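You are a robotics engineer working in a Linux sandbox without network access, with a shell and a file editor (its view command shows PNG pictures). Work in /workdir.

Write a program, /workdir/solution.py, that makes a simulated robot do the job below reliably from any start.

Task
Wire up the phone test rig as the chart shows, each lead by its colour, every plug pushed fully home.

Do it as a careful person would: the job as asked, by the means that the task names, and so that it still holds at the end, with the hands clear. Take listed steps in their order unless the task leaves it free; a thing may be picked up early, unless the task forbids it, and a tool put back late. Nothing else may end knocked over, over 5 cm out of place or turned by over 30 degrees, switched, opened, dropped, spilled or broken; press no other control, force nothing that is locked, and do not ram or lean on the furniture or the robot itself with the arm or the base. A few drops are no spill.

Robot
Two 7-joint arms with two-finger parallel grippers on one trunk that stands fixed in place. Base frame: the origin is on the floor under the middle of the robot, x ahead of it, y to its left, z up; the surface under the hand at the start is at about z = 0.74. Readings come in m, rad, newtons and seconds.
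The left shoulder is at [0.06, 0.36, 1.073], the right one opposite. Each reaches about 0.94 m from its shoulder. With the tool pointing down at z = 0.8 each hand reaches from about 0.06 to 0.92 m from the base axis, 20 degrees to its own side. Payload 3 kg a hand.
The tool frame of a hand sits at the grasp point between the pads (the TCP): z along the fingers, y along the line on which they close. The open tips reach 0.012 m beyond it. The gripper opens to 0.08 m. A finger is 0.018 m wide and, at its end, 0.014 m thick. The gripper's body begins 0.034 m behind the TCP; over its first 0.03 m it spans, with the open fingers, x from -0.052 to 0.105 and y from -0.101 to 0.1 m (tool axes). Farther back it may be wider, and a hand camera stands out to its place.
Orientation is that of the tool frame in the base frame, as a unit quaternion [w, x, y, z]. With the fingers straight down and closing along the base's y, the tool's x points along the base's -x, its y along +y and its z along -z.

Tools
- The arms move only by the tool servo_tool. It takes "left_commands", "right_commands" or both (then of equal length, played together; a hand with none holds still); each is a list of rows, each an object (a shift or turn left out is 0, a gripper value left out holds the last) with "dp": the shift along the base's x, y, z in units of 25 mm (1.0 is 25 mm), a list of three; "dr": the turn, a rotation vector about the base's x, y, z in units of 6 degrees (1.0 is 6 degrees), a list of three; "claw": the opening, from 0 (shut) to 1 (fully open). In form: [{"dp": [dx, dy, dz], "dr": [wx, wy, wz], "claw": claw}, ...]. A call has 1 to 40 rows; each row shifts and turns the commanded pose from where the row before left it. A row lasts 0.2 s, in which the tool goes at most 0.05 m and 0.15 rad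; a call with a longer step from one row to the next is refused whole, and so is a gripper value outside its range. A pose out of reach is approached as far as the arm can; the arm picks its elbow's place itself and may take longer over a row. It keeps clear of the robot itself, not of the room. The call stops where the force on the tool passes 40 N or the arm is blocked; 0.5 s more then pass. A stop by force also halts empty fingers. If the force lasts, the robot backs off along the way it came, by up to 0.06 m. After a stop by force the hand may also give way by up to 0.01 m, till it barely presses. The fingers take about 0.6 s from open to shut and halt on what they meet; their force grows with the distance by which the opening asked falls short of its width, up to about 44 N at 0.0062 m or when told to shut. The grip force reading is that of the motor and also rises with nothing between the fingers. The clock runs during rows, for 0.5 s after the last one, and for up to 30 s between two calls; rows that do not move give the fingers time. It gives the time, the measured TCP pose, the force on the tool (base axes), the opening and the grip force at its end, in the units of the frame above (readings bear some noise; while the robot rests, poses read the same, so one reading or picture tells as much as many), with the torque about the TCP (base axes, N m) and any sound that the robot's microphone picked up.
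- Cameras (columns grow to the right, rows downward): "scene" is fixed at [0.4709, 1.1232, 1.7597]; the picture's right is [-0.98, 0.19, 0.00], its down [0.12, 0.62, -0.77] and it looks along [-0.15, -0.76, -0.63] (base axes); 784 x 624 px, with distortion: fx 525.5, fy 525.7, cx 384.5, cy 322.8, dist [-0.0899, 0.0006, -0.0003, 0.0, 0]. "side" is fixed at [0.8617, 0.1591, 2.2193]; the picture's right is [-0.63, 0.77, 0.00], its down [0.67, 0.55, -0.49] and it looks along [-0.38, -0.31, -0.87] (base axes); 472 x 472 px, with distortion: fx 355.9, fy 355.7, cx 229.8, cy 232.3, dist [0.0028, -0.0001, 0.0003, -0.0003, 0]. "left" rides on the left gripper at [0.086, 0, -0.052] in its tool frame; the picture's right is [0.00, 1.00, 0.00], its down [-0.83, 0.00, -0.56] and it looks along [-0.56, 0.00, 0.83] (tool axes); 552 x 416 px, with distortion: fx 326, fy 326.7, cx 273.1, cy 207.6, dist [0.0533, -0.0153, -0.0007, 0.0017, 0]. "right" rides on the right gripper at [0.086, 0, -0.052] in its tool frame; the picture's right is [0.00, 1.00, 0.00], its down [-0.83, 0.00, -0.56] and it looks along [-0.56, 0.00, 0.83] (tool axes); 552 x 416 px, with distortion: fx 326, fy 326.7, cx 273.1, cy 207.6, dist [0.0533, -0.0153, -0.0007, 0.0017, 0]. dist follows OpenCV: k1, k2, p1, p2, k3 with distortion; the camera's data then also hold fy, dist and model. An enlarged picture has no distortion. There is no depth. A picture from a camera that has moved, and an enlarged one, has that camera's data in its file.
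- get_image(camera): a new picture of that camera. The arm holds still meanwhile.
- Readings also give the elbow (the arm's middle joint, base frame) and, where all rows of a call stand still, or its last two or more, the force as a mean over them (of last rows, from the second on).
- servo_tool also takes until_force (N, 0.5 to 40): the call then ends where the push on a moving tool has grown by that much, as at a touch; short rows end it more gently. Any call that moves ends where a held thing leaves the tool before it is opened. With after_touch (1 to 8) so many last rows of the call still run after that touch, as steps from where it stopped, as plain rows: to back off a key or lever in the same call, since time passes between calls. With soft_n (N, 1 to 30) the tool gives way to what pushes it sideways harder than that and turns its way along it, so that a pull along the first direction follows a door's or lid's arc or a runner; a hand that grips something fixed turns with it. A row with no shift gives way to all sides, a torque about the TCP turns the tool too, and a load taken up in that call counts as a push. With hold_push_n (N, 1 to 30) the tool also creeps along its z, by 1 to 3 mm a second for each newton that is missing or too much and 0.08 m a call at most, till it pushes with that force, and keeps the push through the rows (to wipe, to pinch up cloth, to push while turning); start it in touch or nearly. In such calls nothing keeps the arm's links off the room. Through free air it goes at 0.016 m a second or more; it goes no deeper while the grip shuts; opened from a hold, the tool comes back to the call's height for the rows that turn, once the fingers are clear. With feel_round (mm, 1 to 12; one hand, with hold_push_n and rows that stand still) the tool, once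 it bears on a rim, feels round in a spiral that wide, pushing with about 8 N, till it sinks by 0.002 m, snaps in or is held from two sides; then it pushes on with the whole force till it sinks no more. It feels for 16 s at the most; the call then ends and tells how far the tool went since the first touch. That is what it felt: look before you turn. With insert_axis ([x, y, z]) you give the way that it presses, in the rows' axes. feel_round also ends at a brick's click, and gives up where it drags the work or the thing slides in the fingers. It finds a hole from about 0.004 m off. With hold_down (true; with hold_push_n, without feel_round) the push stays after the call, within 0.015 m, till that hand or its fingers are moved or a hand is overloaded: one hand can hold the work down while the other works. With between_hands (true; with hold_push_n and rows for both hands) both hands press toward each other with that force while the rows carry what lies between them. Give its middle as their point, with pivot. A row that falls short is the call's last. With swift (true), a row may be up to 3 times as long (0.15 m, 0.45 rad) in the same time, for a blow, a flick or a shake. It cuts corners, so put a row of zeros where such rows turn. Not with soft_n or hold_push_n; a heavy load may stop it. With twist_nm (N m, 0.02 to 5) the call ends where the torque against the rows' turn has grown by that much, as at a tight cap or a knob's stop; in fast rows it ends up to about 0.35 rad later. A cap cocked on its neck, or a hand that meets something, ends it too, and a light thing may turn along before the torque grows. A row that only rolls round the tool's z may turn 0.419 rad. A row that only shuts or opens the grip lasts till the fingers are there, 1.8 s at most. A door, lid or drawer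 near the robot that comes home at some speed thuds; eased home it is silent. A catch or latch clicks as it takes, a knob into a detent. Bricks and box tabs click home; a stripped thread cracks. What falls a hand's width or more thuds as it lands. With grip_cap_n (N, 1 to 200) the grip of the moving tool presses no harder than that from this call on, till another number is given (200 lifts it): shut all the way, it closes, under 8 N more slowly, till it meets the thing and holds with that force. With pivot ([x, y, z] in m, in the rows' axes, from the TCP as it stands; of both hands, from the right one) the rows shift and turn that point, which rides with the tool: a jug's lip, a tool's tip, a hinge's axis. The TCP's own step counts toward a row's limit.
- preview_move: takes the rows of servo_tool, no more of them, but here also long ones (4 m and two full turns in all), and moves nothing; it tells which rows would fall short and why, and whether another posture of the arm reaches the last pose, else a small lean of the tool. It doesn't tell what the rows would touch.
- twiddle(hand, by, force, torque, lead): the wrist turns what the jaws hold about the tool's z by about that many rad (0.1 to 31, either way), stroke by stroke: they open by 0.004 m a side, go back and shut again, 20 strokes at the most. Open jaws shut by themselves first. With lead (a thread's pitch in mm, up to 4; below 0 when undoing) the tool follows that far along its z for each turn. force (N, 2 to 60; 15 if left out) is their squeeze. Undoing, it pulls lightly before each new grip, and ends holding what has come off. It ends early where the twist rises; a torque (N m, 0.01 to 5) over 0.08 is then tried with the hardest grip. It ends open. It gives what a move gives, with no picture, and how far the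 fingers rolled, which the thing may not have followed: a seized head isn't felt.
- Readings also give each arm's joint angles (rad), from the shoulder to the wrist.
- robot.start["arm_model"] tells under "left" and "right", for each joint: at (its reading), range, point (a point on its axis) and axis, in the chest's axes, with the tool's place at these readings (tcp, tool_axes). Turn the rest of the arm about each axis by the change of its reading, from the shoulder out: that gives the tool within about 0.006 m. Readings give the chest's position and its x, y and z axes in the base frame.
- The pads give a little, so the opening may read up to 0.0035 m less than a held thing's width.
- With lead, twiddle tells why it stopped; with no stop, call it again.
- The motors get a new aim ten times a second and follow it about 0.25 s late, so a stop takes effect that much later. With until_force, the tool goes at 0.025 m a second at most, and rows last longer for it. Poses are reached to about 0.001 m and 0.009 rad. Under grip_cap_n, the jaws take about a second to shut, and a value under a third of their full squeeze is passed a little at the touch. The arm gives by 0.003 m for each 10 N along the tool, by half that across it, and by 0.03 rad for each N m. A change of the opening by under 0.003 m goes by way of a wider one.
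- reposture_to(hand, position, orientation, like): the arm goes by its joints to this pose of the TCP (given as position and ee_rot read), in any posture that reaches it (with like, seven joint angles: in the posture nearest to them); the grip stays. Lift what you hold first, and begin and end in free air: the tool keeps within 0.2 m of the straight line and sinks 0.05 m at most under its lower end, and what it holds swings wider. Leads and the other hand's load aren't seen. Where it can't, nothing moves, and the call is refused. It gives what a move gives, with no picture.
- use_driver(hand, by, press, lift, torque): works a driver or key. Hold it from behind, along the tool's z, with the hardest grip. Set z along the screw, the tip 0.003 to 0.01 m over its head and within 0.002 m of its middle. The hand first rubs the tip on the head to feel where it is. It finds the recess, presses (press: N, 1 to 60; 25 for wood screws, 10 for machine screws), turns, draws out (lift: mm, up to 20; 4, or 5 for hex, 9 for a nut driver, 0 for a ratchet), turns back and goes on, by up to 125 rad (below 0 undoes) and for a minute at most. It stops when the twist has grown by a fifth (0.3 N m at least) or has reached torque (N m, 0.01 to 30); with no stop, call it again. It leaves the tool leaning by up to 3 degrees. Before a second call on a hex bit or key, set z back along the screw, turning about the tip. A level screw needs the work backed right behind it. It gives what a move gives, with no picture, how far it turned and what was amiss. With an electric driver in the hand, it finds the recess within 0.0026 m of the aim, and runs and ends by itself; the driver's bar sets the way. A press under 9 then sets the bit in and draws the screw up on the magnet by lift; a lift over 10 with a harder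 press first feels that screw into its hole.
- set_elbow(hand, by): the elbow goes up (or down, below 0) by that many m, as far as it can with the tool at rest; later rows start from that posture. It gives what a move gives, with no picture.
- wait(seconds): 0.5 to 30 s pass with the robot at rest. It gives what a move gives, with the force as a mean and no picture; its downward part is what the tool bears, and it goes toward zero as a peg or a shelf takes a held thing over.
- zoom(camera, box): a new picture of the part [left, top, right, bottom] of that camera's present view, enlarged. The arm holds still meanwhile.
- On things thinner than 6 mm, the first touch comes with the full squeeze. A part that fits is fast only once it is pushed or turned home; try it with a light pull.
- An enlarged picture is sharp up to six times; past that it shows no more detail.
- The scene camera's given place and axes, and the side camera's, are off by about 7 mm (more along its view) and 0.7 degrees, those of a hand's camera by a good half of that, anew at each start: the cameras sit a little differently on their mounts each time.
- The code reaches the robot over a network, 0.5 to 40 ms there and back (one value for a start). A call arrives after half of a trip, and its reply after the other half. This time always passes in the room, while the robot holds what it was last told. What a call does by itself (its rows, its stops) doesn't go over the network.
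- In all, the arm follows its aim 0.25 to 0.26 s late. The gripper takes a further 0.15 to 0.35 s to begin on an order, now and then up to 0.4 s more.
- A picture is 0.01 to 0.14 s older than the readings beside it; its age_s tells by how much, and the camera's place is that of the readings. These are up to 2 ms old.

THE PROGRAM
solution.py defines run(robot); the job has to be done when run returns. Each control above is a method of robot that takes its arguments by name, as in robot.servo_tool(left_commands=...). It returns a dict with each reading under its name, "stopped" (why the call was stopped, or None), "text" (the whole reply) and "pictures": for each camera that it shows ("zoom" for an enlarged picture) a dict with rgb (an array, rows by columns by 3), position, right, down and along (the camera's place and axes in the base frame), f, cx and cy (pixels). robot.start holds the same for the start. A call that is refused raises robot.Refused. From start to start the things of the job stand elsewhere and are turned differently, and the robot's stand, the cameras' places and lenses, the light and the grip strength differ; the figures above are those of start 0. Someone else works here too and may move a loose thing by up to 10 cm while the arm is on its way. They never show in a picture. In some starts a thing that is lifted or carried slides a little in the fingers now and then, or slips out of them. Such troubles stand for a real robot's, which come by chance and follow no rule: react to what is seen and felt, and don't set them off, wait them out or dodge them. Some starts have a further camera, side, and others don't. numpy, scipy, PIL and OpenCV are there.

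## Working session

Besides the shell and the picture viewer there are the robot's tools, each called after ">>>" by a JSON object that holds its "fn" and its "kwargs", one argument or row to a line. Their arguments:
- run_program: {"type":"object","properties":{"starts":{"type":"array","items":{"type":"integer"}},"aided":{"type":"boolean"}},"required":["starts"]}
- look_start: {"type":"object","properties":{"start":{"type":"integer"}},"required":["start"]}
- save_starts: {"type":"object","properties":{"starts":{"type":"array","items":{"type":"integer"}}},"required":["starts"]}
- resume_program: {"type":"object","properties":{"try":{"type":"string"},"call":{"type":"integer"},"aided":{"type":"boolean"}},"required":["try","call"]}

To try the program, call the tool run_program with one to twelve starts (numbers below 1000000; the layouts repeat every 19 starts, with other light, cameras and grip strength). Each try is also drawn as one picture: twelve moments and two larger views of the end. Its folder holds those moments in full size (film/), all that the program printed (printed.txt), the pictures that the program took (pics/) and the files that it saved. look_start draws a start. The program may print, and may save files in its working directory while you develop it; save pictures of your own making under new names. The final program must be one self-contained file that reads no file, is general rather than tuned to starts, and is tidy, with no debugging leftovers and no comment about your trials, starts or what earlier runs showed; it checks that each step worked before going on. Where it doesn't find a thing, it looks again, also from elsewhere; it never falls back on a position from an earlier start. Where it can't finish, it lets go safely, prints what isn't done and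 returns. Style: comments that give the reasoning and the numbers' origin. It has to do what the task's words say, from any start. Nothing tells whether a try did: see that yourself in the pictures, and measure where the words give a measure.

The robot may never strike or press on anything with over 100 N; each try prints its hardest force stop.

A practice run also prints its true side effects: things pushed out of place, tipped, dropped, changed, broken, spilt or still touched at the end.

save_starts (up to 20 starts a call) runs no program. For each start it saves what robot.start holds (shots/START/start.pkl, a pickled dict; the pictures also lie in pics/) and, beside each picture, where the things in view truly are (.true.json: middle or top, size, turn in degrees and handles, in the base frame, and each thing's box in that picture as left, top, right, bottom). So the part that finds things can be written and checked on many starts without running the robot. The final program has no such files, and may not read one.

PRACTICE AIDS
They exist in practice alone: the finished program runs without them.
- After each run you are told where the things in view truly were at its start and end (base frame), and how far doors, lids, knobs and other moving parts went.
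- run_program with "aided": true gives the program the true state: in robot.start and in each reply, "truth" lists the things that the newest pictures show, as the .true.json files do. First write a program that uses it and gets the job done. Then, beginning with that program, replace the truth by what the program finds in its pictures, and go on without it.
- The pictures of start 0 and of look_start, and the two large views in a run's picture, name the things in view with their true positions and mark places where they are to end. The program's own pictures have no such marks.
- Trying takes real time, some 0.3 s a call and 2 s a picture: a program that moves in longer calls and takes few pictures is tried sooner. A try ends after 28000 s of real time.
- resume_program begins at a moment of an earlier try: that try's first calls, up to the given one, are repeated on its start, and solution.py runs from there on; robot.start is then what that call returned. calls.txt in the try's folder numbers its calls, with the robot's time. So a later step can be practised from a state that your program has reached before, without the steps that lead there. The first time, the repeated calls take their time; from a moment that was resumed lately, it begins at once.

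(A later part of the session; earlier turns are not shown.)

>>> {"fn": "run_program", "kwargs": {
  "starts": [19,20,24,26,27,30,37,28,29,31,33,36]
}}

```text
start 19: the program ran to its end; ended at 1723 s after 700 calls; force stops 0; side effects: none; picture: runs/015_start19/film.png
truly, at the start (base frame, m): black test lead middle [0.514, 0.303, 0.743]; black plug middle [0.621, 0.37, 0.745], turned -66.0 degrees; black plug middle [0.633, 0.329, 0.745], turned -66.0 degrees; red test lead middle [0.504, 0.247, 0.744]; red plug middle [0.621, 0.289, 0.745], turned -79.0 degrees; red plug middle [0.629, 0.248, 0.745], turned -81.0 degrees; yellow test lead middle [0.53, 0.177, 0.743]; yellow plug middle [0.653, 0.183, 0.745], turned -101.0 degrees; yellow plug middle [0.651, 0.155, 0.746], turned -89.0 degrees; green test lead middle [0.538, 0.156, 0.745]; green plug middle [0.649, 0.099, 0.745], turned -124.0 degrees; green plug middle [0.623, 0.067, 0.745], turned -123.0 degrees; blue test lead middle [0.51, -0.008, 0.742]; blue plug middle [0.633, -0.019, 0.746], turned -105.0 degrees; blue plug middle [0.622, -0.059, 0.746], turned -105.0 degrees; pink test lead middle [0.526, -0.152, 0.742]
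truly, at the end (base frame, m): black test lead middle [0.616, 0.215, 0.763]; black plug middle [0.702, 0.085, 0.776], turned -90.0 degrees; black plug middle [0.703, 0.344, 0.776], turned -90.0 degrees; red test lead middle [0.593, 0.289, 0.759]; red plug middle [0.702, 0.233, 0.776], turned -91.0 degrees; red plug middle [0.703, 0.306, 0.776], turned -90.0 degrees; yellow test lead middle [0.587, 0.112, 0.757]; yellow plug middle [0.703, 0.195, 0.776], turned -90.0 degrees; yellow plug middle [0.703, 0.047, 0.776], turned -90.0 degrees; green test lead middle [0.587, 0.096, 0.759]; green plug middle [0.703, 0.157, 0.776], turned -90.0 degrees; green plug middle [0.702, 0.009, 0.776], turned -90.0 degrees; blue test lead middle [0.586, -0.109, 0.761]; blue plug middle [0.701, -0.029, 0.776], turned -90.0 degrees; blue plug middle [0.701, -0.173, 0.776], turned -90.0 degrees; pink test lead middle [0.585, -0.138, 0.758]
All 18 plugs are home as the chart shows.

start 20: the program ran to its end; ended at 1596 s after 625 calls; force stops 0; side effects: none; picture: runs/015_start20/film.png
truly, at the start (base frame, m): black test lead middle [0.568, 0.457, 0.742]; black plug middle [0.686, 0.497, 0.745], turned -81.0 degrees; black plug middle [0.693, 0.455, 0.745], turned -81.0 degrees; red test lead middle [0.501, 0.352, 0.742]; red plug middle [0.623, 0.375, 0.745], turned -89.0 degrees; red plug middle [0.624, 0.333, 0.745], turned -89.0 degrees; yellow test lead middle [0.553, 0.225, 0.743]; yellow plug middle [0.657, 0.295, 0.745], turned -67.0 degrees; yellow plug middle [0.676, 0.25, 0.745], turned -68.0 degrees; green test lead middle [0.545, 0.258, 0.745]; green plug middle [0.643, 0.181, 0.746], turned 56.0 degrees; green plug middle [0.614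, 0.164, 0.745], turned 30.0 degrees; blue test lead middle [0.542, 0.005, 0.743]; blue plug middle [0.642, 0.075, 0.746], turned -64.0 degrees; blue plug middle [0.661, 0.038, 0.746], turned -64.0 degrees; pink test lead middle [0.552, -0.041, 0.743]
truly, at the end (base frame, m): black test lead middle [0.66, 0.318, 0.763]; black plug middle [0.753, 0.185, 0.776], turned -90.0 degrees; black plug middle [0.753, 0.444, 0.776], turned -90.0 degrees; red test lead middle [0.643, 0.331, 0.757]; red plug middle [0.753, 0.406, 0.776], turned -90.0 degrees; red plug middle [0.753, 0.333, 0.776], turned -90.0 degrees; yellow test lead middle [0.635, 0.221, 0.76]; yellow plug middle [0.753, 0.295, 0.776], turned -90.0 degrees; yellow plug middle [0.753, 0.147, 0.776], turned -90.0 degrees; green test lead middle [0.648, 0.183, 0.761]; green plug middle [0.753, 0.109, 0.776], turned -90.0 degrees; green plug middle [0.752, 0.257, 0.776], turned -90.0 degrees; blue test lead middle [0.644, 0.0, 0.76]; blue plug middle [0.751, -0.073, 0.776], turned -90.0 degrees; blue plug middle [0.751, 0.071, 0.776], turned -90.0 degrees; pink test lead middle [0.636, -0.034, 0.757]
All 18 plugs are home as the chart shows.

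start 24: the program ran to its end; ended at 1743 s after 687 calls; force stops 0; side effects: none; picture: runs/015_start24/film.png
truly, at the start (base frame, m): black test lead middle [0.433, 0.444, 0.742]; black plug middle [0.557, 0.455, 0.745], turned -94.0 degrees; black plug middle [0.553, 0.413, 0.745], turned -94.0 degrees; red test lead middle [0.416, 0.334, 0.742]; red plug middle [0.539, 0.322, 0.745], turned -105.0 degrees; red plug middle [0.528, 0.282, 0.745], turned -105.0 degrees; yellow test lead middle [0.49, 0.218, 0.742]; yellow plug middle [0.607, 0.259, 0.745], turned -81.0 degrees; yellow plug middle [0.614, 0.217, 0.745], turned -81.0 degrees; green test lead middle [0.448, 0.142, 0.742]; green plug middle [0.57, 0.165, 0.745], turned -89.0 degrees; green plug middle [0.57, 0.123, 0.745], turned -89.0 degrees; blue test lead middle [0.478, 0.013, 0.745]; blue plug middle [0.592, 0.033, 0.746], turned -99.0 degrees; blue plug middle [0.604, -0.009, 0.746], turned -93.0 degrees; pink test lead middle [0.472, -0.022, 0.744]
truly, at the end (base frame, m): black test lead middle [0.561, 0.269, 0.764]; black plug middle [0.652, 0.135, 0.776], turned -91.0 degrees; black plug middle [0.653, 0.394, 0.776], turned -90.0 degrees; red test lead middle [0.543, 0.281, 0.757]; red plug middle [0.653, 0.356, 0.776], turned -90.0 degrees; red plug middle [0.653, 0.283, 0.776], turned -90.0 degrees; yellow test lead middle [0.537, 0.18, 0.765]; yellow plug middle [0.653, 0.097, 0.776], turned 90.0 degrees; yellow plug middle [0.653, 0.245, 0.776], turned 90.0 degrees; green test lead middle [0.561, 0.134, 0.789]; green plug middle [0.653, 0.207, 0.776], turned -90.0 degrees; green plug middle [0.653, 0.059, 0.776], turned -90.0 degrees; blue test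 lead middle [0.536, -0.046, 0.758]; blue plug middle [0.651, 0.021, 0.776], turned -90.0 degrees; blue plug middle [0.651, -0.123, 0.776], turned -90.0 degrees; pink test lead middle [0.536, -0.092, 0.759]
All 18 plugs are home as the chart shows.

start 26: the program ran to its end; ended at 1656 s after 664 calls; force stops 2, the hardest at 40 N; side effects: none; picture: runs/015_start26/film.png
truly, at the start (base frame, m): black test lead middle [0.445, 0.458, 0.742]; black plug middle [0.569, 0.453, 0.745], turned -102.0 degrees; black plug middle [0.56, 0.412, 0.745], turned -102.0 degrees; red test lead middle [0.369, 0.283, 0.742]; red plug middle [0.491, 0.304, 0.745], turned -90.0 degrees; red plug middle [0.491, 0.262, 0.745], turned -90.0 degrees; yellow test lead middle [0.499, 0.286, 0.744]; yellow plug middle [0.615, 0.326, 0.745], turned -81.0 degrees; yellow plug middle [0.622, 0.285, 0.745], turned -81.0 degrees; green test lead middle [0.472, 0.171, 0.742]; green plug middle [0.587, 0.217, 0.745], turned -78.0 degrees; green plug middle [0.596, 0.176, 0.745], turned -78.0 degrees; blue test lead middle [0.5, 0.076, 0.742]; blue plug middle [0.622, 0.097, 0.746], turned -90.0 degrees; blue plug middle [0.621, 0.055, 0.746], turned -90.0 degrees; pink test lead middle [0.424, -0.023, 0.743]
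truly, at the end (base frame, m): black test lead middle [0.552, 0.312, 0.762]; black plug middle [0.653, 0.444, 0.776], turned -90.0 degrees; black plug middle [0.653, 0.185, 0.776], turned -90.0 degrees; red test lead middle [0.538, 0.371, 0.757]; red plug middle [0.653, 0.333, 0.776], turned -90.0 degrees; red plug middle [0.653, 0.406, 0.776], turned -90.0 degrees; yellow test lead middle [0.552, 0.22, 0.76]; yellow plug middle [0.653, 0.147, 0.776], turned -90.0 degrees; yellow plug middle [0.653, 0.295, 0.776], turned -90.0 degrees; green test lead middle [0.536, 0.181, 0.758]; green plug middle [0.652, 0.257, 0.776], turned -90.0 degrees; green plug middle [0.652, 0.109, 0.776], turned -90.0 degrees; blue test lead middle [0.54, -0.02, 0.76]; blue plug middle [0.651, 0.071, 0.776], turned -90.0 degrees; blue plug middle [0.651, -0.073, 0.776], turned -90.0 degrees; pink test lead middle [0.536, -0.043, 0.757]
All 18 plugs are home as the chart shows.

start 27: the program ran to its end; ended at 1663 s after 637 calls; force stops 0; side effects: none; picture: runs/015_start27/film.png
truly, at the start (base frame, m): black test lead middle [0.359, 0.308, 0.742]; black plug middle [0.448, 0.394, 0.745], turned -55.0 degrees; black plug middle [0.472, 0.36, 0.745], turned -55.0 degrees; red test lead middle [0.464, 0.34, 0.746]; red plug middle [0.585, 0.329, 0.745], turned -102.0 degrees; red plug middle [0.577, 0.288, 0.745], turned -102.0 degrees; yellow test lead middle [0.439, 0.189, 0.742]; yellow plug middle [0.558, 0.226, 0.745], turned -83.0 degrees; yellow plug middle [0.563, 0.184, 0.745], turned -83.0 degrees; green test lead middle [0.493, 0.069, 0.742]; green plug middle [0.607, 0.12, 0.745], turned -76.0 degrees; green plug middle [0.617, 0.079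, 0.745], turned -76.0 degrees; blue test lead middle [0.426, -0.017, 0.742]; blue plug middle [0.534, 0.041, 0.746], turned -72.0 degrees; blue plug middle [0.547, 0.001, 0.746], turned -72.0 degrees; pink test lead middle [0.423, -0.118, 0.743]
truly, at the end (base frame, m): black test lead middle [0.588, 0.251, 0.768]; black plug middle [0.652, 0.135, 0.776], turned -47.0 degrees; black plug middle [0.653, 0.394, 0.776], turned -12.0 degrees; red test lead middle [0.533, 0.329, 0.76]; red plug middle [0.653, 0.356, 0.776], turned -90.0 degrees; red plug middle [0.653, 0.283, 0.776], turned -90.0 degrees; yellow test lead middle [0.536, 0.171, 0.758]; yellow plug middle [0.653, 0.245, 0.776], turned -90.0 degrees; yellow plug middle [0.653, 0.097, 0.776], turned -90.0 degrees; green test lead middle [0.536, 0.138, 0.759]; green plug middle [0.653, 0.207, 0.776], turned -90.0 degrees; green plug middle [0.652, 0.059, 0.776], turned -90.0 degrees; blue test lead middle [0.536, -0.053, 0.757]; blue plug middle [0.651, 0.021, 0.776], turned -90.0 degrees; blue plug middle [0.651, -0.123, 0.776], turned -90.0 degrees; pink test lead middle [0.568, -0.105, 0.79]
All 18 plugs are home as the chart shows.

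start 30: the program ran to its end; ended at 3618 s after 1469 calls; force stops 1, the hardest at 40 N; side effects: none; picture: runs/015_start30/film.png
truly, at the start (base frame, m): black test lead middle [0.449, 0.3, 0.742]; black plug middle [0.575, 0.302, 0.745], turned -95.0 degrees; black plug middle [0.566, 0.274, 0.745], turned -91.0 degrees; red test lead middle [0.44, 0.252, 0.755]; red plug middle [0.552, 0.203, 0.745], turned -172.0 degrees; red plug middle [0.538, 0.18, 0.745], turned -29.0 degrees; yellow test lead middle [0.476, 0.086, 0.742]; yellow plug middle [0.596, 0.119, 0.745], turned -85.0 degrees; yellow plug middle [0.6, 0.077, 0.745], turned -85.0 degrees; green test lead middle [0.483, 0.014, 0.742]; green plug middle [0.606, 0.035, 0.745], turned -90.0 degrees; green plug middle [0.606, -0.007, 0.745], turned -90.0 degrees; blue test lead middle [0.537, -0.119, 0.742]; blue plug middle [0.649, -0.067, 0.746], turned -75.0 degrees; blue plug middle [0.659, -0.108, 0.746], turned -75.0 degrees; pink test lead middle [0.512, -0.236, 0.746]
truly, at the end (base frame, m): black test lead middle [0.602, 0.165, 0.761]; black plug middle [0.703, 0.294, 0.776], turned -90.0 degrees; black plug middle [0.702, 0.035, 0.776], turned -90.0 degrees; red test lead middle [0.582, 0.214, 0.757]; red plug middle [0.703, 0.256, 0.776], turned -90.0 degrees; red plug middle [0.703, 0.183, 0.776], turned -90.0 degrees; yellow test lead middle [0.586, 0.071, 0.758]; yellow plug middle [0.702, 0.145, 0.776], turned -90.0 degrees; yellow plug middle [0.702, -0.003, 0.776], turned -90.0 degrees; green test lead middle [0.586, 0.035, 0.759]; green plug middle [0.703, 0.107, 0.776], turned -90.0 degrees; green plug middle [0.702, -0.041, 0.776], turned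 -90.0 degrees; blue test lead middle [0.589, -0.168, 0.758]; blue plug middle [0.701, -0.079, 0.776], turned -90.0 degrees; blue plug middle [0.701, -0.223, 0.776], turned -90.0 degrees; pink test lead middle [0.585, -0.185, 0.758]
Not done: the white lead is not plugged into HUB 1

start 37: the program ran to its end; ended at 1528 s after 589 calls; force stops 0; side effects: none; picture: runs/015_start37/film.png
truly, at the start (base frame, m): black test lead middle [0.561, 0.245, 0.742]; black plug middle [0.675, 0.297, 0.745], turned -75.0 degrees; black plug middle [0.685, 0.256, 0.745], turned -75.0 degrees; red test lead middle [0.528, 0.12, 0.742]; red plug middle [0.643, 0.166, 0.745], turned -78.0 degrees; red plug middle [0.652, 0.125, 0.745], turned -78.0 degrees; yellow test lead middle [0.479, 0.053, 0.743]; yellow plug middle [0.614, 0.068, 0.745], turned -94.0 degrees; yellow plug middle [0.586, 0.005, 0.746], turned -93.0 degrees; green test lead middle [0.585, 0.021, 0.742]; green plug middle [0.7, 0.066, 0.745], turned -81.0 degrees; green plug middle [0.71, 0.026, 0.745], turned -77.0 degrees; blue test lead middle [0.585, -0.087, 0.742]; blue plug middle [0.704, -0.058, 0.746], turned -86.0 degrees; blue plug middle [0.707, -0.1, 0.746], turned -86.0 degrees; pink test lead middle [0.54, -0.2, 0.742]
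truly, at the end (base frame, m): black test lead middle [0.66, 0.118, 0.766]; black plug middle [0.752, -0.015, 0.776], turned -90.0 degrees; black plug middle [0.753, 0.244, 0.776], turned -90.0 degrees; red test lead middle [0.643, 0.131, 0.758]; red plug middle [0.753, 0.206, 0.776], turned -89.0 degrees; red plug middle [0.753, 0.133, 0.776], turned -90.0 degrees; yellow test lead middle [0.636, 0.017, 0.758]; yellow plug middle [0.752, 0.095, 0.776], turned -90.0 degrees; yellow plug middle [0.752, -0.053, 0.776], turned -90.0 degrees; green test lead middle [0.636, -0.016, 0.759]; green plug middle [0.752, 0.057, 0.776], turned -90.0 degrees; green plug middle [0.752, -0.091, 0.776], turned -90.0 degrees; blue test lead middle [0.646, -0.198, 0.758]; blue plug middle [0.751, -0.273, 0.776], turned -90.0 degrees; blue plug middle [0.751, -0.129, 0.776], turned -90.0 degrees; pink test lead middle [0.635, -0.236, 0.759]
All 18 plugs are home as the chart shows.

start 28: the program ran to its end; ended at 2319 s after 1034 calls; force stops 0; side effects: none; picture: runs/015_start28/film.png
truly, at the start (base frame, m): black test lead middle [0.592, 0.417, 0.742]; black plug middle [0.706, 0.368, 0.745], turned -123.0 degrees; black plug middle [0.683, 0.333, 0.745], turned -123.0 degrees; red test lead middle [0.528, 0.275, 0.742]; red plug middle [0.653, 0.27, 0.745], turned -102.0 degrees; red plug middle [0.644, 0.229, 0.745], turned -102.0 degrees; yellow test lead middle [0.56, 0.13, 0.742]; yellow plug middle [0.68, 0.165, 0.745], turned -84.0 degrees; yellow plug middle [0.684, 0.123, 0.745], turned -84.0 degrees; green test lead middle [0.54, 0.029, 0.742]; green plug middle [0.656, 0.074, 0.745], turned -79.0 degrees; green plug middle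 [0.664, 0.032, 0.745], turned -79.0 degrees; blue test lead middle [0.579, -0.067, 0.743]; blue plug middle [0.689, -0.016, 0.746], turned -70.0 degrees; blue plug middle [0.699, -0.042, 0.746], turned -75.0 degrees; pink test lead middle [0.548, -0.124, 0.743]
truly, at the end (base frame, m): black test lead middle [0.653, 0.206, 0.763]; black plug middle [0.753, 0.344, 0.776], turned -90.0 degrees; black plug middle [0.752, 0.085, 0.776], turned -90.0 degrees; red test lead middle [0.632, 0.269, 0.758]; red plug middle [0.753, 0.306, 0.776], turned -90.0 degrees; red plug middle [0.753, 0.233, 0.776], turned -90.0 degrees; yellow test lead middle [0.636, 0.121, 0.757]; yellow plug middle [0.752, 0.195, 0.776], turned -90.0 degrees; yellow plug middle [0.753, 0.047, 0.776], turned -90.0 degrees; green test lead middle [0.635, 0.084, 0.76]; green plug middle [0.752, 0.157, 0.776], turned -90.0 degrees; green plug middle [0.752, 0.009, 0.776], turned -90.0 degrees; blue test lead middle [0.635, -0.101, 0.759]; blue plug middle [0.751, -0.029, 0.776], turned -90.0 degrees; blue plug middle [0.751, -0.173, 0.776], turned -90.0 degrees; pink test lead middle [0.635, -0.137, 0.758]
Not done: the white lead is not plugged into FIXTURE USB; the white lead is not plugged into HUB 1

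start 29: the program ran to its end; ended at 1578 s after 632 calls; force stops 0; side effects: none; picture: runs/015_start29/film.png
truly, at the start (base frame, m): black test lead middle [0.547, 0.261, 0.742]; black plug middle [0.655, 0.323, 0.745], turned -70.0 degrees; black plug middle [0.67, 0.283, 0.745], turned -70.0 degrees; red test lead middle [0.463, 0.184, 0.742]; red plug middle [0.586, 0.2, 0.745], turned -92.0 degrees; red plug middle [0.584, 0.158, 0.745], turned -92.0 degrees; yellow test lead middle [0.489, 0.091, 0.743]; yellow plug middle [0.614, 0.101, 0.745], turned -98.0 degrees; yellow plug middle [0.608, 0.059, 0.745], turned -93.0 degrees; green test lead middle [0.561, 0.051, 0.742]; green plug middle [0.671, 0.072, 0.745], turned -100.0 degrees; green plug middle [0.693, 0.024, 0.745], turned -94.0 degrees; blue test lead middle [0.599, -0.039, 0.742]; blue plug middle [0.719, -0.009, 0.746], turned -86.0 degrees; blue plug middle [0.722, -0.051, 0.746], turned -86.0 degrees; pink test lead middle [0.532, -0.18, 0.742]
truly, at the end (base frame, m): black test lead middle [0.665, 0.165, 0.765]; black plug middle [0.752, 0.035, 0.776], turned -90.0 degrees; black plug middle [0.753, 0.294, 0.776], turned -90.0 degrees; red test lead middle [0.658, 0.26, 0.76]; red plug middle [0.753, 0.183, 0.776], turned -90.0 degrees; red plug middle [0.753, 0.256, 0.776], turned -90.0 degrees; yellow test lead middle [0.637, 0.08, 0.76]; yellow plug middle [0.753, 0.145, 0.776], turned -90.0 degrees; yellow plug middle [0.752, -0.003, 0.776], turned -90.0 degrees; green test lead middle [0.639, 0.049, 0.759]; green plug middle [0.753, 0.107, 0.776], turned -90.0 degrees; green plug middle [0.752, -0.041, 0.776], turned -90.0 degrees; blue test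 lead middle [0.646, -0.148, 0.761]; blue plug middle [0.751, -0.223, 0.776], turned -90.0 degrees; blue plug middle [0.751, -0.079, 0.776], turned -90.0 degrees; pink test lead middle [0.636, -0.19, 0.758]
All 18 plugs are home as the chart shows.

start 31: the program ran to its end; ended at 4638 s after 1983 calls; force stops 3, the hardest at 40 N; side effects: none; picture: runs/015_start31/film.png
truly, at the start (base frame, m): black test lead middle [0.371, 0.337, 0.742]; black plug middle [0.475, 0.406, 0.745], turned -66.0 degrees; black plug middle [0.492, 0.368, 0.745], turned -66.0 degrees; red test lead middle [0.349, 0.234, 0.742]; red plug middle [0.447, 0.31, 0.745], turned -62.0 degrees; red plug middle [0.467, 0.273, 0.745], turned -62.0 degrees; yellow test lead middle [0.366, 0.171, 0.742]; yellow plug middle [0.478, 0.225, 0.745], turned -74.0 degrees; yellow plug middle [0.49, 0.184, 0.745], turned -74.0 degrees; green test lead middle [0.407, 0.072, 0.744]; green plug middle [0.524, 0.119, 0.745], turned -78.0 degrees; green plug middle [0.53, 0.077, 0.746], turned -74.0 degrees; blue test lead middle [0.373, 0.073, 0.747]; blue plug middle [0.491, 0.045, 0.746], turned 81.0 degrees; blue plug middle [0.475, 0.012, 0.746], turned 59.0 degrees; pink test lead middle [0.435, 0.024, 0.743]
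truly, at the end (base frame, m): black test lead middle [0.509, 0.269, 0.767]; black plug middle [0.602, 0.135, 0.776], turned -91.0 degrees; black plug middle [0.603, 0.394, 0.776], turned -90.0 degrees; red test lead middle [0.492, 0.283, 0.757]; red plug middle [0.603, 0.356, 0.776], turned -90.0 degrees; red plug middle [0.603, 0.283, 0.776], turned -90.0 degrees; yellow test lead middle [0.486, 0.171, 0.759]; yellow plug middle [0.603, 0.245, 0.776], turned -90.0 degrees; yellow plug middle [0.602, 0.097, 0.776], turned -90.0 degrees; green test lead middle [0.524, 0.103, 0.794]; green plug middle [0.603, 0.207, 0.776], turned -90.0 degrees; green plug middle [0.603, 0.059, 0.776], turned 90.0 degrees; blue test lead middle [0.499, -0.077, 0.765]; blue plug middle [0.601, 0.021, 0.776], turned 90.0 degrees; blue plug middle [0.601, -0.123, 0.776], turned 90.0 degrees; pink test lead middle [0.498, -0.056, 0.762]
Not done: the white lead is not plugged into FIXTURE USB; the white lead is not plugged into HUB 1

start 33: the program ran to its end; ended at 1647 s after 625 calls; force stops 0; side effects: none; picture: runs/015_start33/film.png
truly, at the start (base frame, m): black test lead middle [0.594, 0.51, 0.742]; black plug middle [0.718, 0.513, 0.745], turned -98.0 degrees; black plug middle [0.712, 0.472, 0.745], turned -98.0 degrees; red test lead middle [0.588, 0.382, 0.742]; red plug middle [0.706, 0.422, 0.745], turned -81.0 degrees; red plug middle [0.712, 0.38, 0.745], turned -81.0 degrees; yellow test lead middle [0.578, 0.232, 0.745]; yellow plug middle [0.697, 0.282, 0.745], turned -76.0 degrees; yellow plug middle [0.698, 0.239, 0.745], turned -74.0 degrees; green test lead middle [0.565, 0.204, 0.743]; green plug middle [0.69, 0.182, 0.745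], turned -105.0 degrees; green plug middle [0.671, 0.144, 0.745], turned -107.0 degrees; blue test lead middle [0.585, 0.099, 0.742]; blue plug middle [0.708, 0.088, 0.746], turned -105.0 degrees; blue plug middle [0.697, 0.048, 0.746], turned -105.0 degrees; pink test lead middle [0.495, -0.022, 0.742]
truly, at the end (base frame, m): black test lead middle [0.66, 0.318, 0.765]; black plug middle [0.753, 0.185, 0.776], turned -90.0 degrees; black plug middle [0.752, 0.444, 0.776], turned -90.0 degrees; red test lead middle [0.644, 0.33, 0.758]; red plug middle [0.752, 0.406, 0.776], turned -90.0 degrees; red plug middle [0.753, 0.333, 0.776], turned -90.0 degrees; yellow test lead middle [0.636, 0.22, 0.759]; yellow plug middle [0.752, 0.295, 0.776], turned -90.0 degrees; yellow plug middle [0.753, 0.147, 0.776], turned -90.0 degrees; green test lead middle [0.637, 0.175, 0.757]; green plug middle [0.752, 0.257, 0.776], turned -90.0 degrees; green plug middle [0.752, 0.109, 0.776], turned -90.0 degrees; blue test lead middle [0.637, -0.012, 0.761]; blue plug middle [0.751, 0.071, 0.776], turned -90.0 degrees; blue plug middle [0.751, -0.073, 0.776], turned -90.0 degrees; pink test lead middle [0.635, -0.037, 0.758]
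All 18 plugs are home as the chart shows.

start 36: the program ran to its end; ended at 1705 s after 673 calls; force stops 0; side effects: none; picture: runs/015_start36/film.png
truly, at the start (base frame, m): black test lead middle [0.445, 0.222, 0.742]; black plug middle [0.547, 0.292, 0.745], turned -65.0 degrees; black plug middle [0.565, 0.254, 0.745], turned -65.0 degrees; red test lead middle [0.375, 0.054, 0.743]; red plug middle [0.496, 0.087, 0.745], turned -87.0 degrees; red plug middle [0.498, 0.012, 0.745], turned -102.0 degrees; yellow test lead middle [0.445, 0.074, 0.744]; yellow plug middle [0.562, 0.101, 0.745], turned -82.0 degrees; yellow plug middle [0.569, 0.059, 0.745], turned -81.0 degrees; green test lead middle [0.462, 0.013, 0.742]; green plug middle [0.582, -0.008, 0.745], turned -108.0 degrees; green plug middle [0.572, -0.049, 0.745], turned -110.0 degrees; blue test lead middle [0.495, -0.11, 0.742]; blue plug middle [0.618, -0.12, 0.746], turned -104.0 degrees; blue plug middle [0.607, -0.161, 0.746], turned -105.0 degrees; pink test lead middle [0.452, -0.236, 0.742]
truly, at the end (base frame, m): black test lead middle [0.561, 0.116, 0.77]; black plug middle [0.652, -0.015, 0.776], turned -90.0 degrees; black plug middle [0.653, 0.244, 0.776], turned -90.0 degrees; red test lead middle [0.538, 0.153, 0.756]; red plug middle [0.653, 0.133, 0.776], turned -90.0 degrees; red plug middle [0.653, 0.206, 0.776], turned -90.0 degrees; yellow test lead middle [0.545, 0.051, 0.759]; yellow plug middle [0.653, 0.095, 0.776], turned -90.0 degrees; yellow plug middle [0.652, -0.053, 0.776], turned -90.0 degrees; green test lead middle [0.541, -0.035, 0.757]; green plug middle [0.652, 0.057, 0.776], turned -90.0 degrees; green plug middle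 [0.652, -0.091, 0.776], turned -90.0 degrees; blue test lead middle [0.535, -0.201, 0.758]; blue plug middle [0.651, -0.129, 0.776], turned -90.0 degrees; blue plug middle [0.651, -0.273, 0.776], turned -90.0 degrees; pink test lead middle [0.537, -0.247, 0.757]
All 18 plugs are home as the chart shows.
```

```bash
cd /workdir && python3 summ.py 015 | cut -c1-260 | head -120; wc -l src/*.py
```

```text
## 015_start19 All 18 plugs are home as the chart shows. E8
  green@145: g1.2 OK | g9.2H P12 <stop force tool changed by as much> <slack> | g14.5 P7 | g1.2 OK
  red@575: g31.1H P6 | g6.1 P4 | g0.6 OK | g21.7 P3 | g0.3 OK
  blue@780: g2.1 OK | g16.6H P4 | g0.0 OK
  orange@979: g3.0 OK | g15.3H P5 | g1.4 OK E
  press@1128: ~HUB_12V ok E
## 015_start20 All 18 plugs are home as the chart shows. E2
  white@584: g0.0 thud! <stop held thing left tool; command> | g0.2 OK | g1.9 OK
  yellow@700: g8.1H P6 | g2.0 OK | g14.4H P2 | g0.1 OK
  green@853: g1.2 OK | g17.9H P2 | g1.4 OK
  press@986: ~HUB_12V ok E
## 015_start24 All 18 plugs are home as the chart shows. E29
  red@150: g0.2 OK | g0.5 no(-4.0) OK
  yellow@419: g- P13 | g8.6H P21 | g14.9H P8 | g32.7H P16
  pink@825: g8.1H P3 | g1.3 OK | g16.2 P7 | g0.0 OK
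  yellow@978: g1.3 OK | g2.6 <landed 0.009 m too high> | g0.1 P4 | g1.1 OK E
  press@1142: ~HUB_12V ok E
## 015_start26 All 18 plugs are home as the chart shows. E16
  blue@148: g0.4 OK | g- P7 | g1.6 OK
  white@606: g0.6 OK | g17.1H P6 40N <stop force tool changed by as much> <caught while rising> <slack> | g0.0 OK
  red@738: g0.7 OK | g16.1 P3 40N | unseen P4 | g0.0 OK
  black@918: g1.8 OK | g6.9 P3 | g3.2H OK
  press@1051: ~HUB_12V ok E
## 015_start27 All 18 plugs are home as the chart shows. E18
  green@218: g5.2 P4 <stop force tool changed by as much> | g2.1 OK | g10.4 P3 | g1.0 OK
  black@451: g56.6H P10 | g0.3 no(-5.8) OK | g3.0H OK
  blue@616: g2.7 OK | g14.7H P3 | g4.2 OK
  CHECK METER A red 0.77 [0.3, -2.8, -0.6] E
  CHECK FIXTURE UART blue 0.71 [0.3, -2.5, -0.9]
  CHECK HUB 12V orange 0.67 [0.0, -3.2, -0.3]
  redo@999: ~METER_A pop! OK ~HUB_12V pop! OK
  press@1064: ~HUB_12V ok E
  CHECK FIXTURE UART blue 0.64 [0.5, -2.7, -0.9] E
## 015_start28 Not done: the white lead is not plugged into FIXTURE USB; the white lead is not plugged into HUB 1 E13
 <refused>
  red@221: g0.1 OK | g3.0H <landed 0.007 m too high> | g2.5 P2 | g0.4 OK
  white@434: g0.2 OK | g19.5 P3 | g0.7 OK
  black@561: g0.3 OK | g- P5 | g0.2 OK
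  green@700: g3.4 OK | g11.2H P3 | g0.5 OK
  blue@820: g8.8 P3 | g0.0 OK | g1.7 OK
  orange@931: pop! g0.5 OK | g0.7 OK
  CHECK FIXTURE USB white -0.07 [-10.8, 3.5, -10.3]
  redo@1041: ~FIXTURE_USB <closed 0.0000 m at FIXTURE USB>
  white@1056: g10.5 P20 <landed 0.006 m too high> | g10.1 P21 <landed 0.006 m too high> | g10.7 P22 <landed 0.006 m too high> | g10.4 P20 <landed 0.006 m too high> | g11.7 P24 | g7.2H <stop force tool changed by as much> | g10.0H <closed 0.0003 m white> | g19.
  press@1768: ~PROGRAMMER_12V (0.4) ~HUB_1 <closed 0.0001 m at HUB 1> ~HUB_12V ok E
## 015_start29 All 18 plugs are home as the chart shows. E4
  red@246: g0.7 OK | g0.0 <stop force tool changed by as much> | g3.5H P6 <caught while rising> <slack> | g0.8 OK
  blue@577: g1.0 OK | g12.5H P1 | g1.7 OK
  press@968: ~HUB_12V ok E
## 015_start30 Not done: the white lead is not plugged into HUB 1 E19
  red@37: g23.7H P22 | g0.1 OK | g0.4 OK
  yellow@184: g0.1 OK | g5.5H P2 | g0.0 OK
  blue@611: g0.4 OK | g17.0H P5 | g0.0 OK
  white@722: g0.1 OK | unseen P4 | g0.0 OK
  purple@862: g9.3H P7 | g11.3 P6 | g0.0 OK | g9.2H P4 <stop force tool changed by as much> | g25.8H P15 <stop force tool changed by as much> <caught while rising> <slack> | g11.5H P8 | g0.0 <closed 0.0072 m purple> | g1.6 <purple cable cannot be reached> | g1
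  CHECK HUB 1 white 0.15 [-10.7, 2.7, 2.9]
  CHECK HUB 2 purple 0.76 [-1.5, 0.0, -4.3]
  redo@1459: ~HUB_1 <closed 0.0000 m at HUB 1>
  white@1473: g3.4 <closed 0.0000 m white> pop! <caught while rising> | pop! g0.0 P4 <missed white cable> | g0.0 OK
  press@1587: ~FIXTURE_USB <closed 0.0000 m at FIXTURE USB> ~HUB_12V ok E
  CHECK FIXTURE UART blue 0.63 [-0.2, -2.5, -0.9] E
  white@2150: unseen P17 <missed white cable> | unseen P18 <missed white cable> | unseen P18 <missed white cable> 40N | pop! g0.6 <closed 0.0160 m white> | g0.6 P45 <landed 0.009 m too high> | g0.0 P50 <landed 0.008 m too high> | g0.5 <closed 0.0156 m white> |
  press@2476: ~HUB_1 <closed 0.0000 m at HUB 1> ~HUB_2 (0.3) ~HUB_12V ok ~HUB_12V ok E
  CHECK HUB 12V orange 0.79 [-1.5, -2.5, -0.6]
## 015_start31 Not done: the white lead is not plugged into FIXTURE USB; the white lead is not plugged into HUB 1 E58
  white@148: g0.0 OK | g6.0 P3 | P3 | g0.2 OK
  blue@410: g4.0H OK | g17.9H P14 <missed blue cable> | g10.1H P13 | unseen P10 <missed blue cable> | unseen P13 <missed blue cable>
  pink@787: g34.7H P30 <missed pink cable> | g41.5H P26 | g2.0 <pink sits badly in> | g3.3H P44
  green@935: g40.9H P97 <missed green cable> | g40.8H P144 | g5.1H OK | g- P30 <stop force tool changed by as much> <caught while rising> <slack> | pop! g- P10 | g27.2H P101 <landed 0.012 m too high> 40N | g15.2H <green cable cannot be reached>
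  blue@1285: g1.0 <closed 0.0170 m blue> | g2.0 P12 | g2.9H <closed 0.0172 m blue> | g3.2H P19
  blue@1573: g1.7 <closed 0.0111 m blue> | g1.7 P8 | unseen P22 40N | g0.2 q0.19 q0.17 OK E
  CHECK FIXTURE USB white -0.07 [-7.0, -1.3, 4.0]
  CHECK PROGRAMMER USB purple 0.72 [-4.5, -3.7, 12.6]
  redo@1829: ~FIXTURE_USB <closed 0.0000 m at FIXTURE USB> ~PROGRAMMER_USB <closed 0.0000 m at PROGRAMMER USB>
  white@1857: g54.8 P19 | g19.9 P19 | unseen P10 | P3 <missed white cable>
  purple@2033: g- P3 <missed purple cable> | g- P3 <missed purple cable> | g- P4 <missed purple cable> | g- P5 <missed purple cable>
  white@2206: <white was not there a closer look> | P14 <caught while rising> <slack> | unseen P17 <caught while rising> <slack> | unseen P22 40N <stop force tool changed by as much>
  purple@2380: g- P5 <missed purple cable> | g- P5 <missed purple cable> | g4.6 <closed 0.0084 m purple> | g- P6 pop!
  white@2569: unseen P16 | unseen P15 | unseen P5 <missed white cable> | unseen P9 <missed white cable>
  white@2794: unseen P7 <stop force tool changed by as much> | P11 <missed white cable> | <white was not there a closer look> | P16 | unseen P30 <stop force tool changed by as much>
  press@3015: ~HUB_1 <closed 0.0001 m at HUB 1> ~HUB_12V ok E
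  CHECK METER V green 0.46 [-3.0, 0.0, -0.6] E
  press@3566: ~HUB_12V ok E
  CHECK METER V green 0.52 [-2.7, 0.0, -0.6] E
  press@4092: ~HUB_12V ok E
  CHECK METER V green 0.51 [-2.7, 0.0, -0.6] E
## 015_start33 All 18 plugs are home as the chart shows. E4
  purple@220: g0.0 OK | g8.7H P6 <stop force tool changed by as much> <caught while rising> <slack> | g0.8 OK
  blue@608: g3.4 OK | g18.5 P4 | g0.0 OK
  green@720: g5.7 P3 | g0.1 OK | g7.9H P6 <stop force tool changed by as much> <slack> <caught while rising> <slack> | g1.8 OK
  CHECK HUB 2 purple 0.76 [-2.2, -3.8, 10.6]
  redo@1007: ~HUB_2 pop! OK
  press@1035: ~HUB_12V ok E
## 015_start36 All 18 plugs are home as the chart shows. E17
  green@301: g0.3 no(-3.0) no(-1.7) OK | g9.8H P12 <stop force tool changed by as much> <caught while rising> <slack> | unseen P4 | g5.2H OK
  pink@791: g0.6 OK | unseen P6 <caught while rising> <slack> | g0.6 OK
  white@934: g19.4 P3 | g0.0 OK | g15.1 P4 | g0.0 OK
  press@1110: ~HUB_12V ok E
## 015_start37 All 18 plugs are home as the chart shows. E5
  pink@695: g12.0H P4 | g3.3H OK | g0.1 OK
  press@921: ~HUB_12V ok E
  147 src/a_model.py
  178 src/b_view.py
  202 src/c_arms.py
  292 src/d_find.py
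  176 src/e_grip.py
   57 src/f_chart.py
  515 src/g_job.py
 1567 total
```

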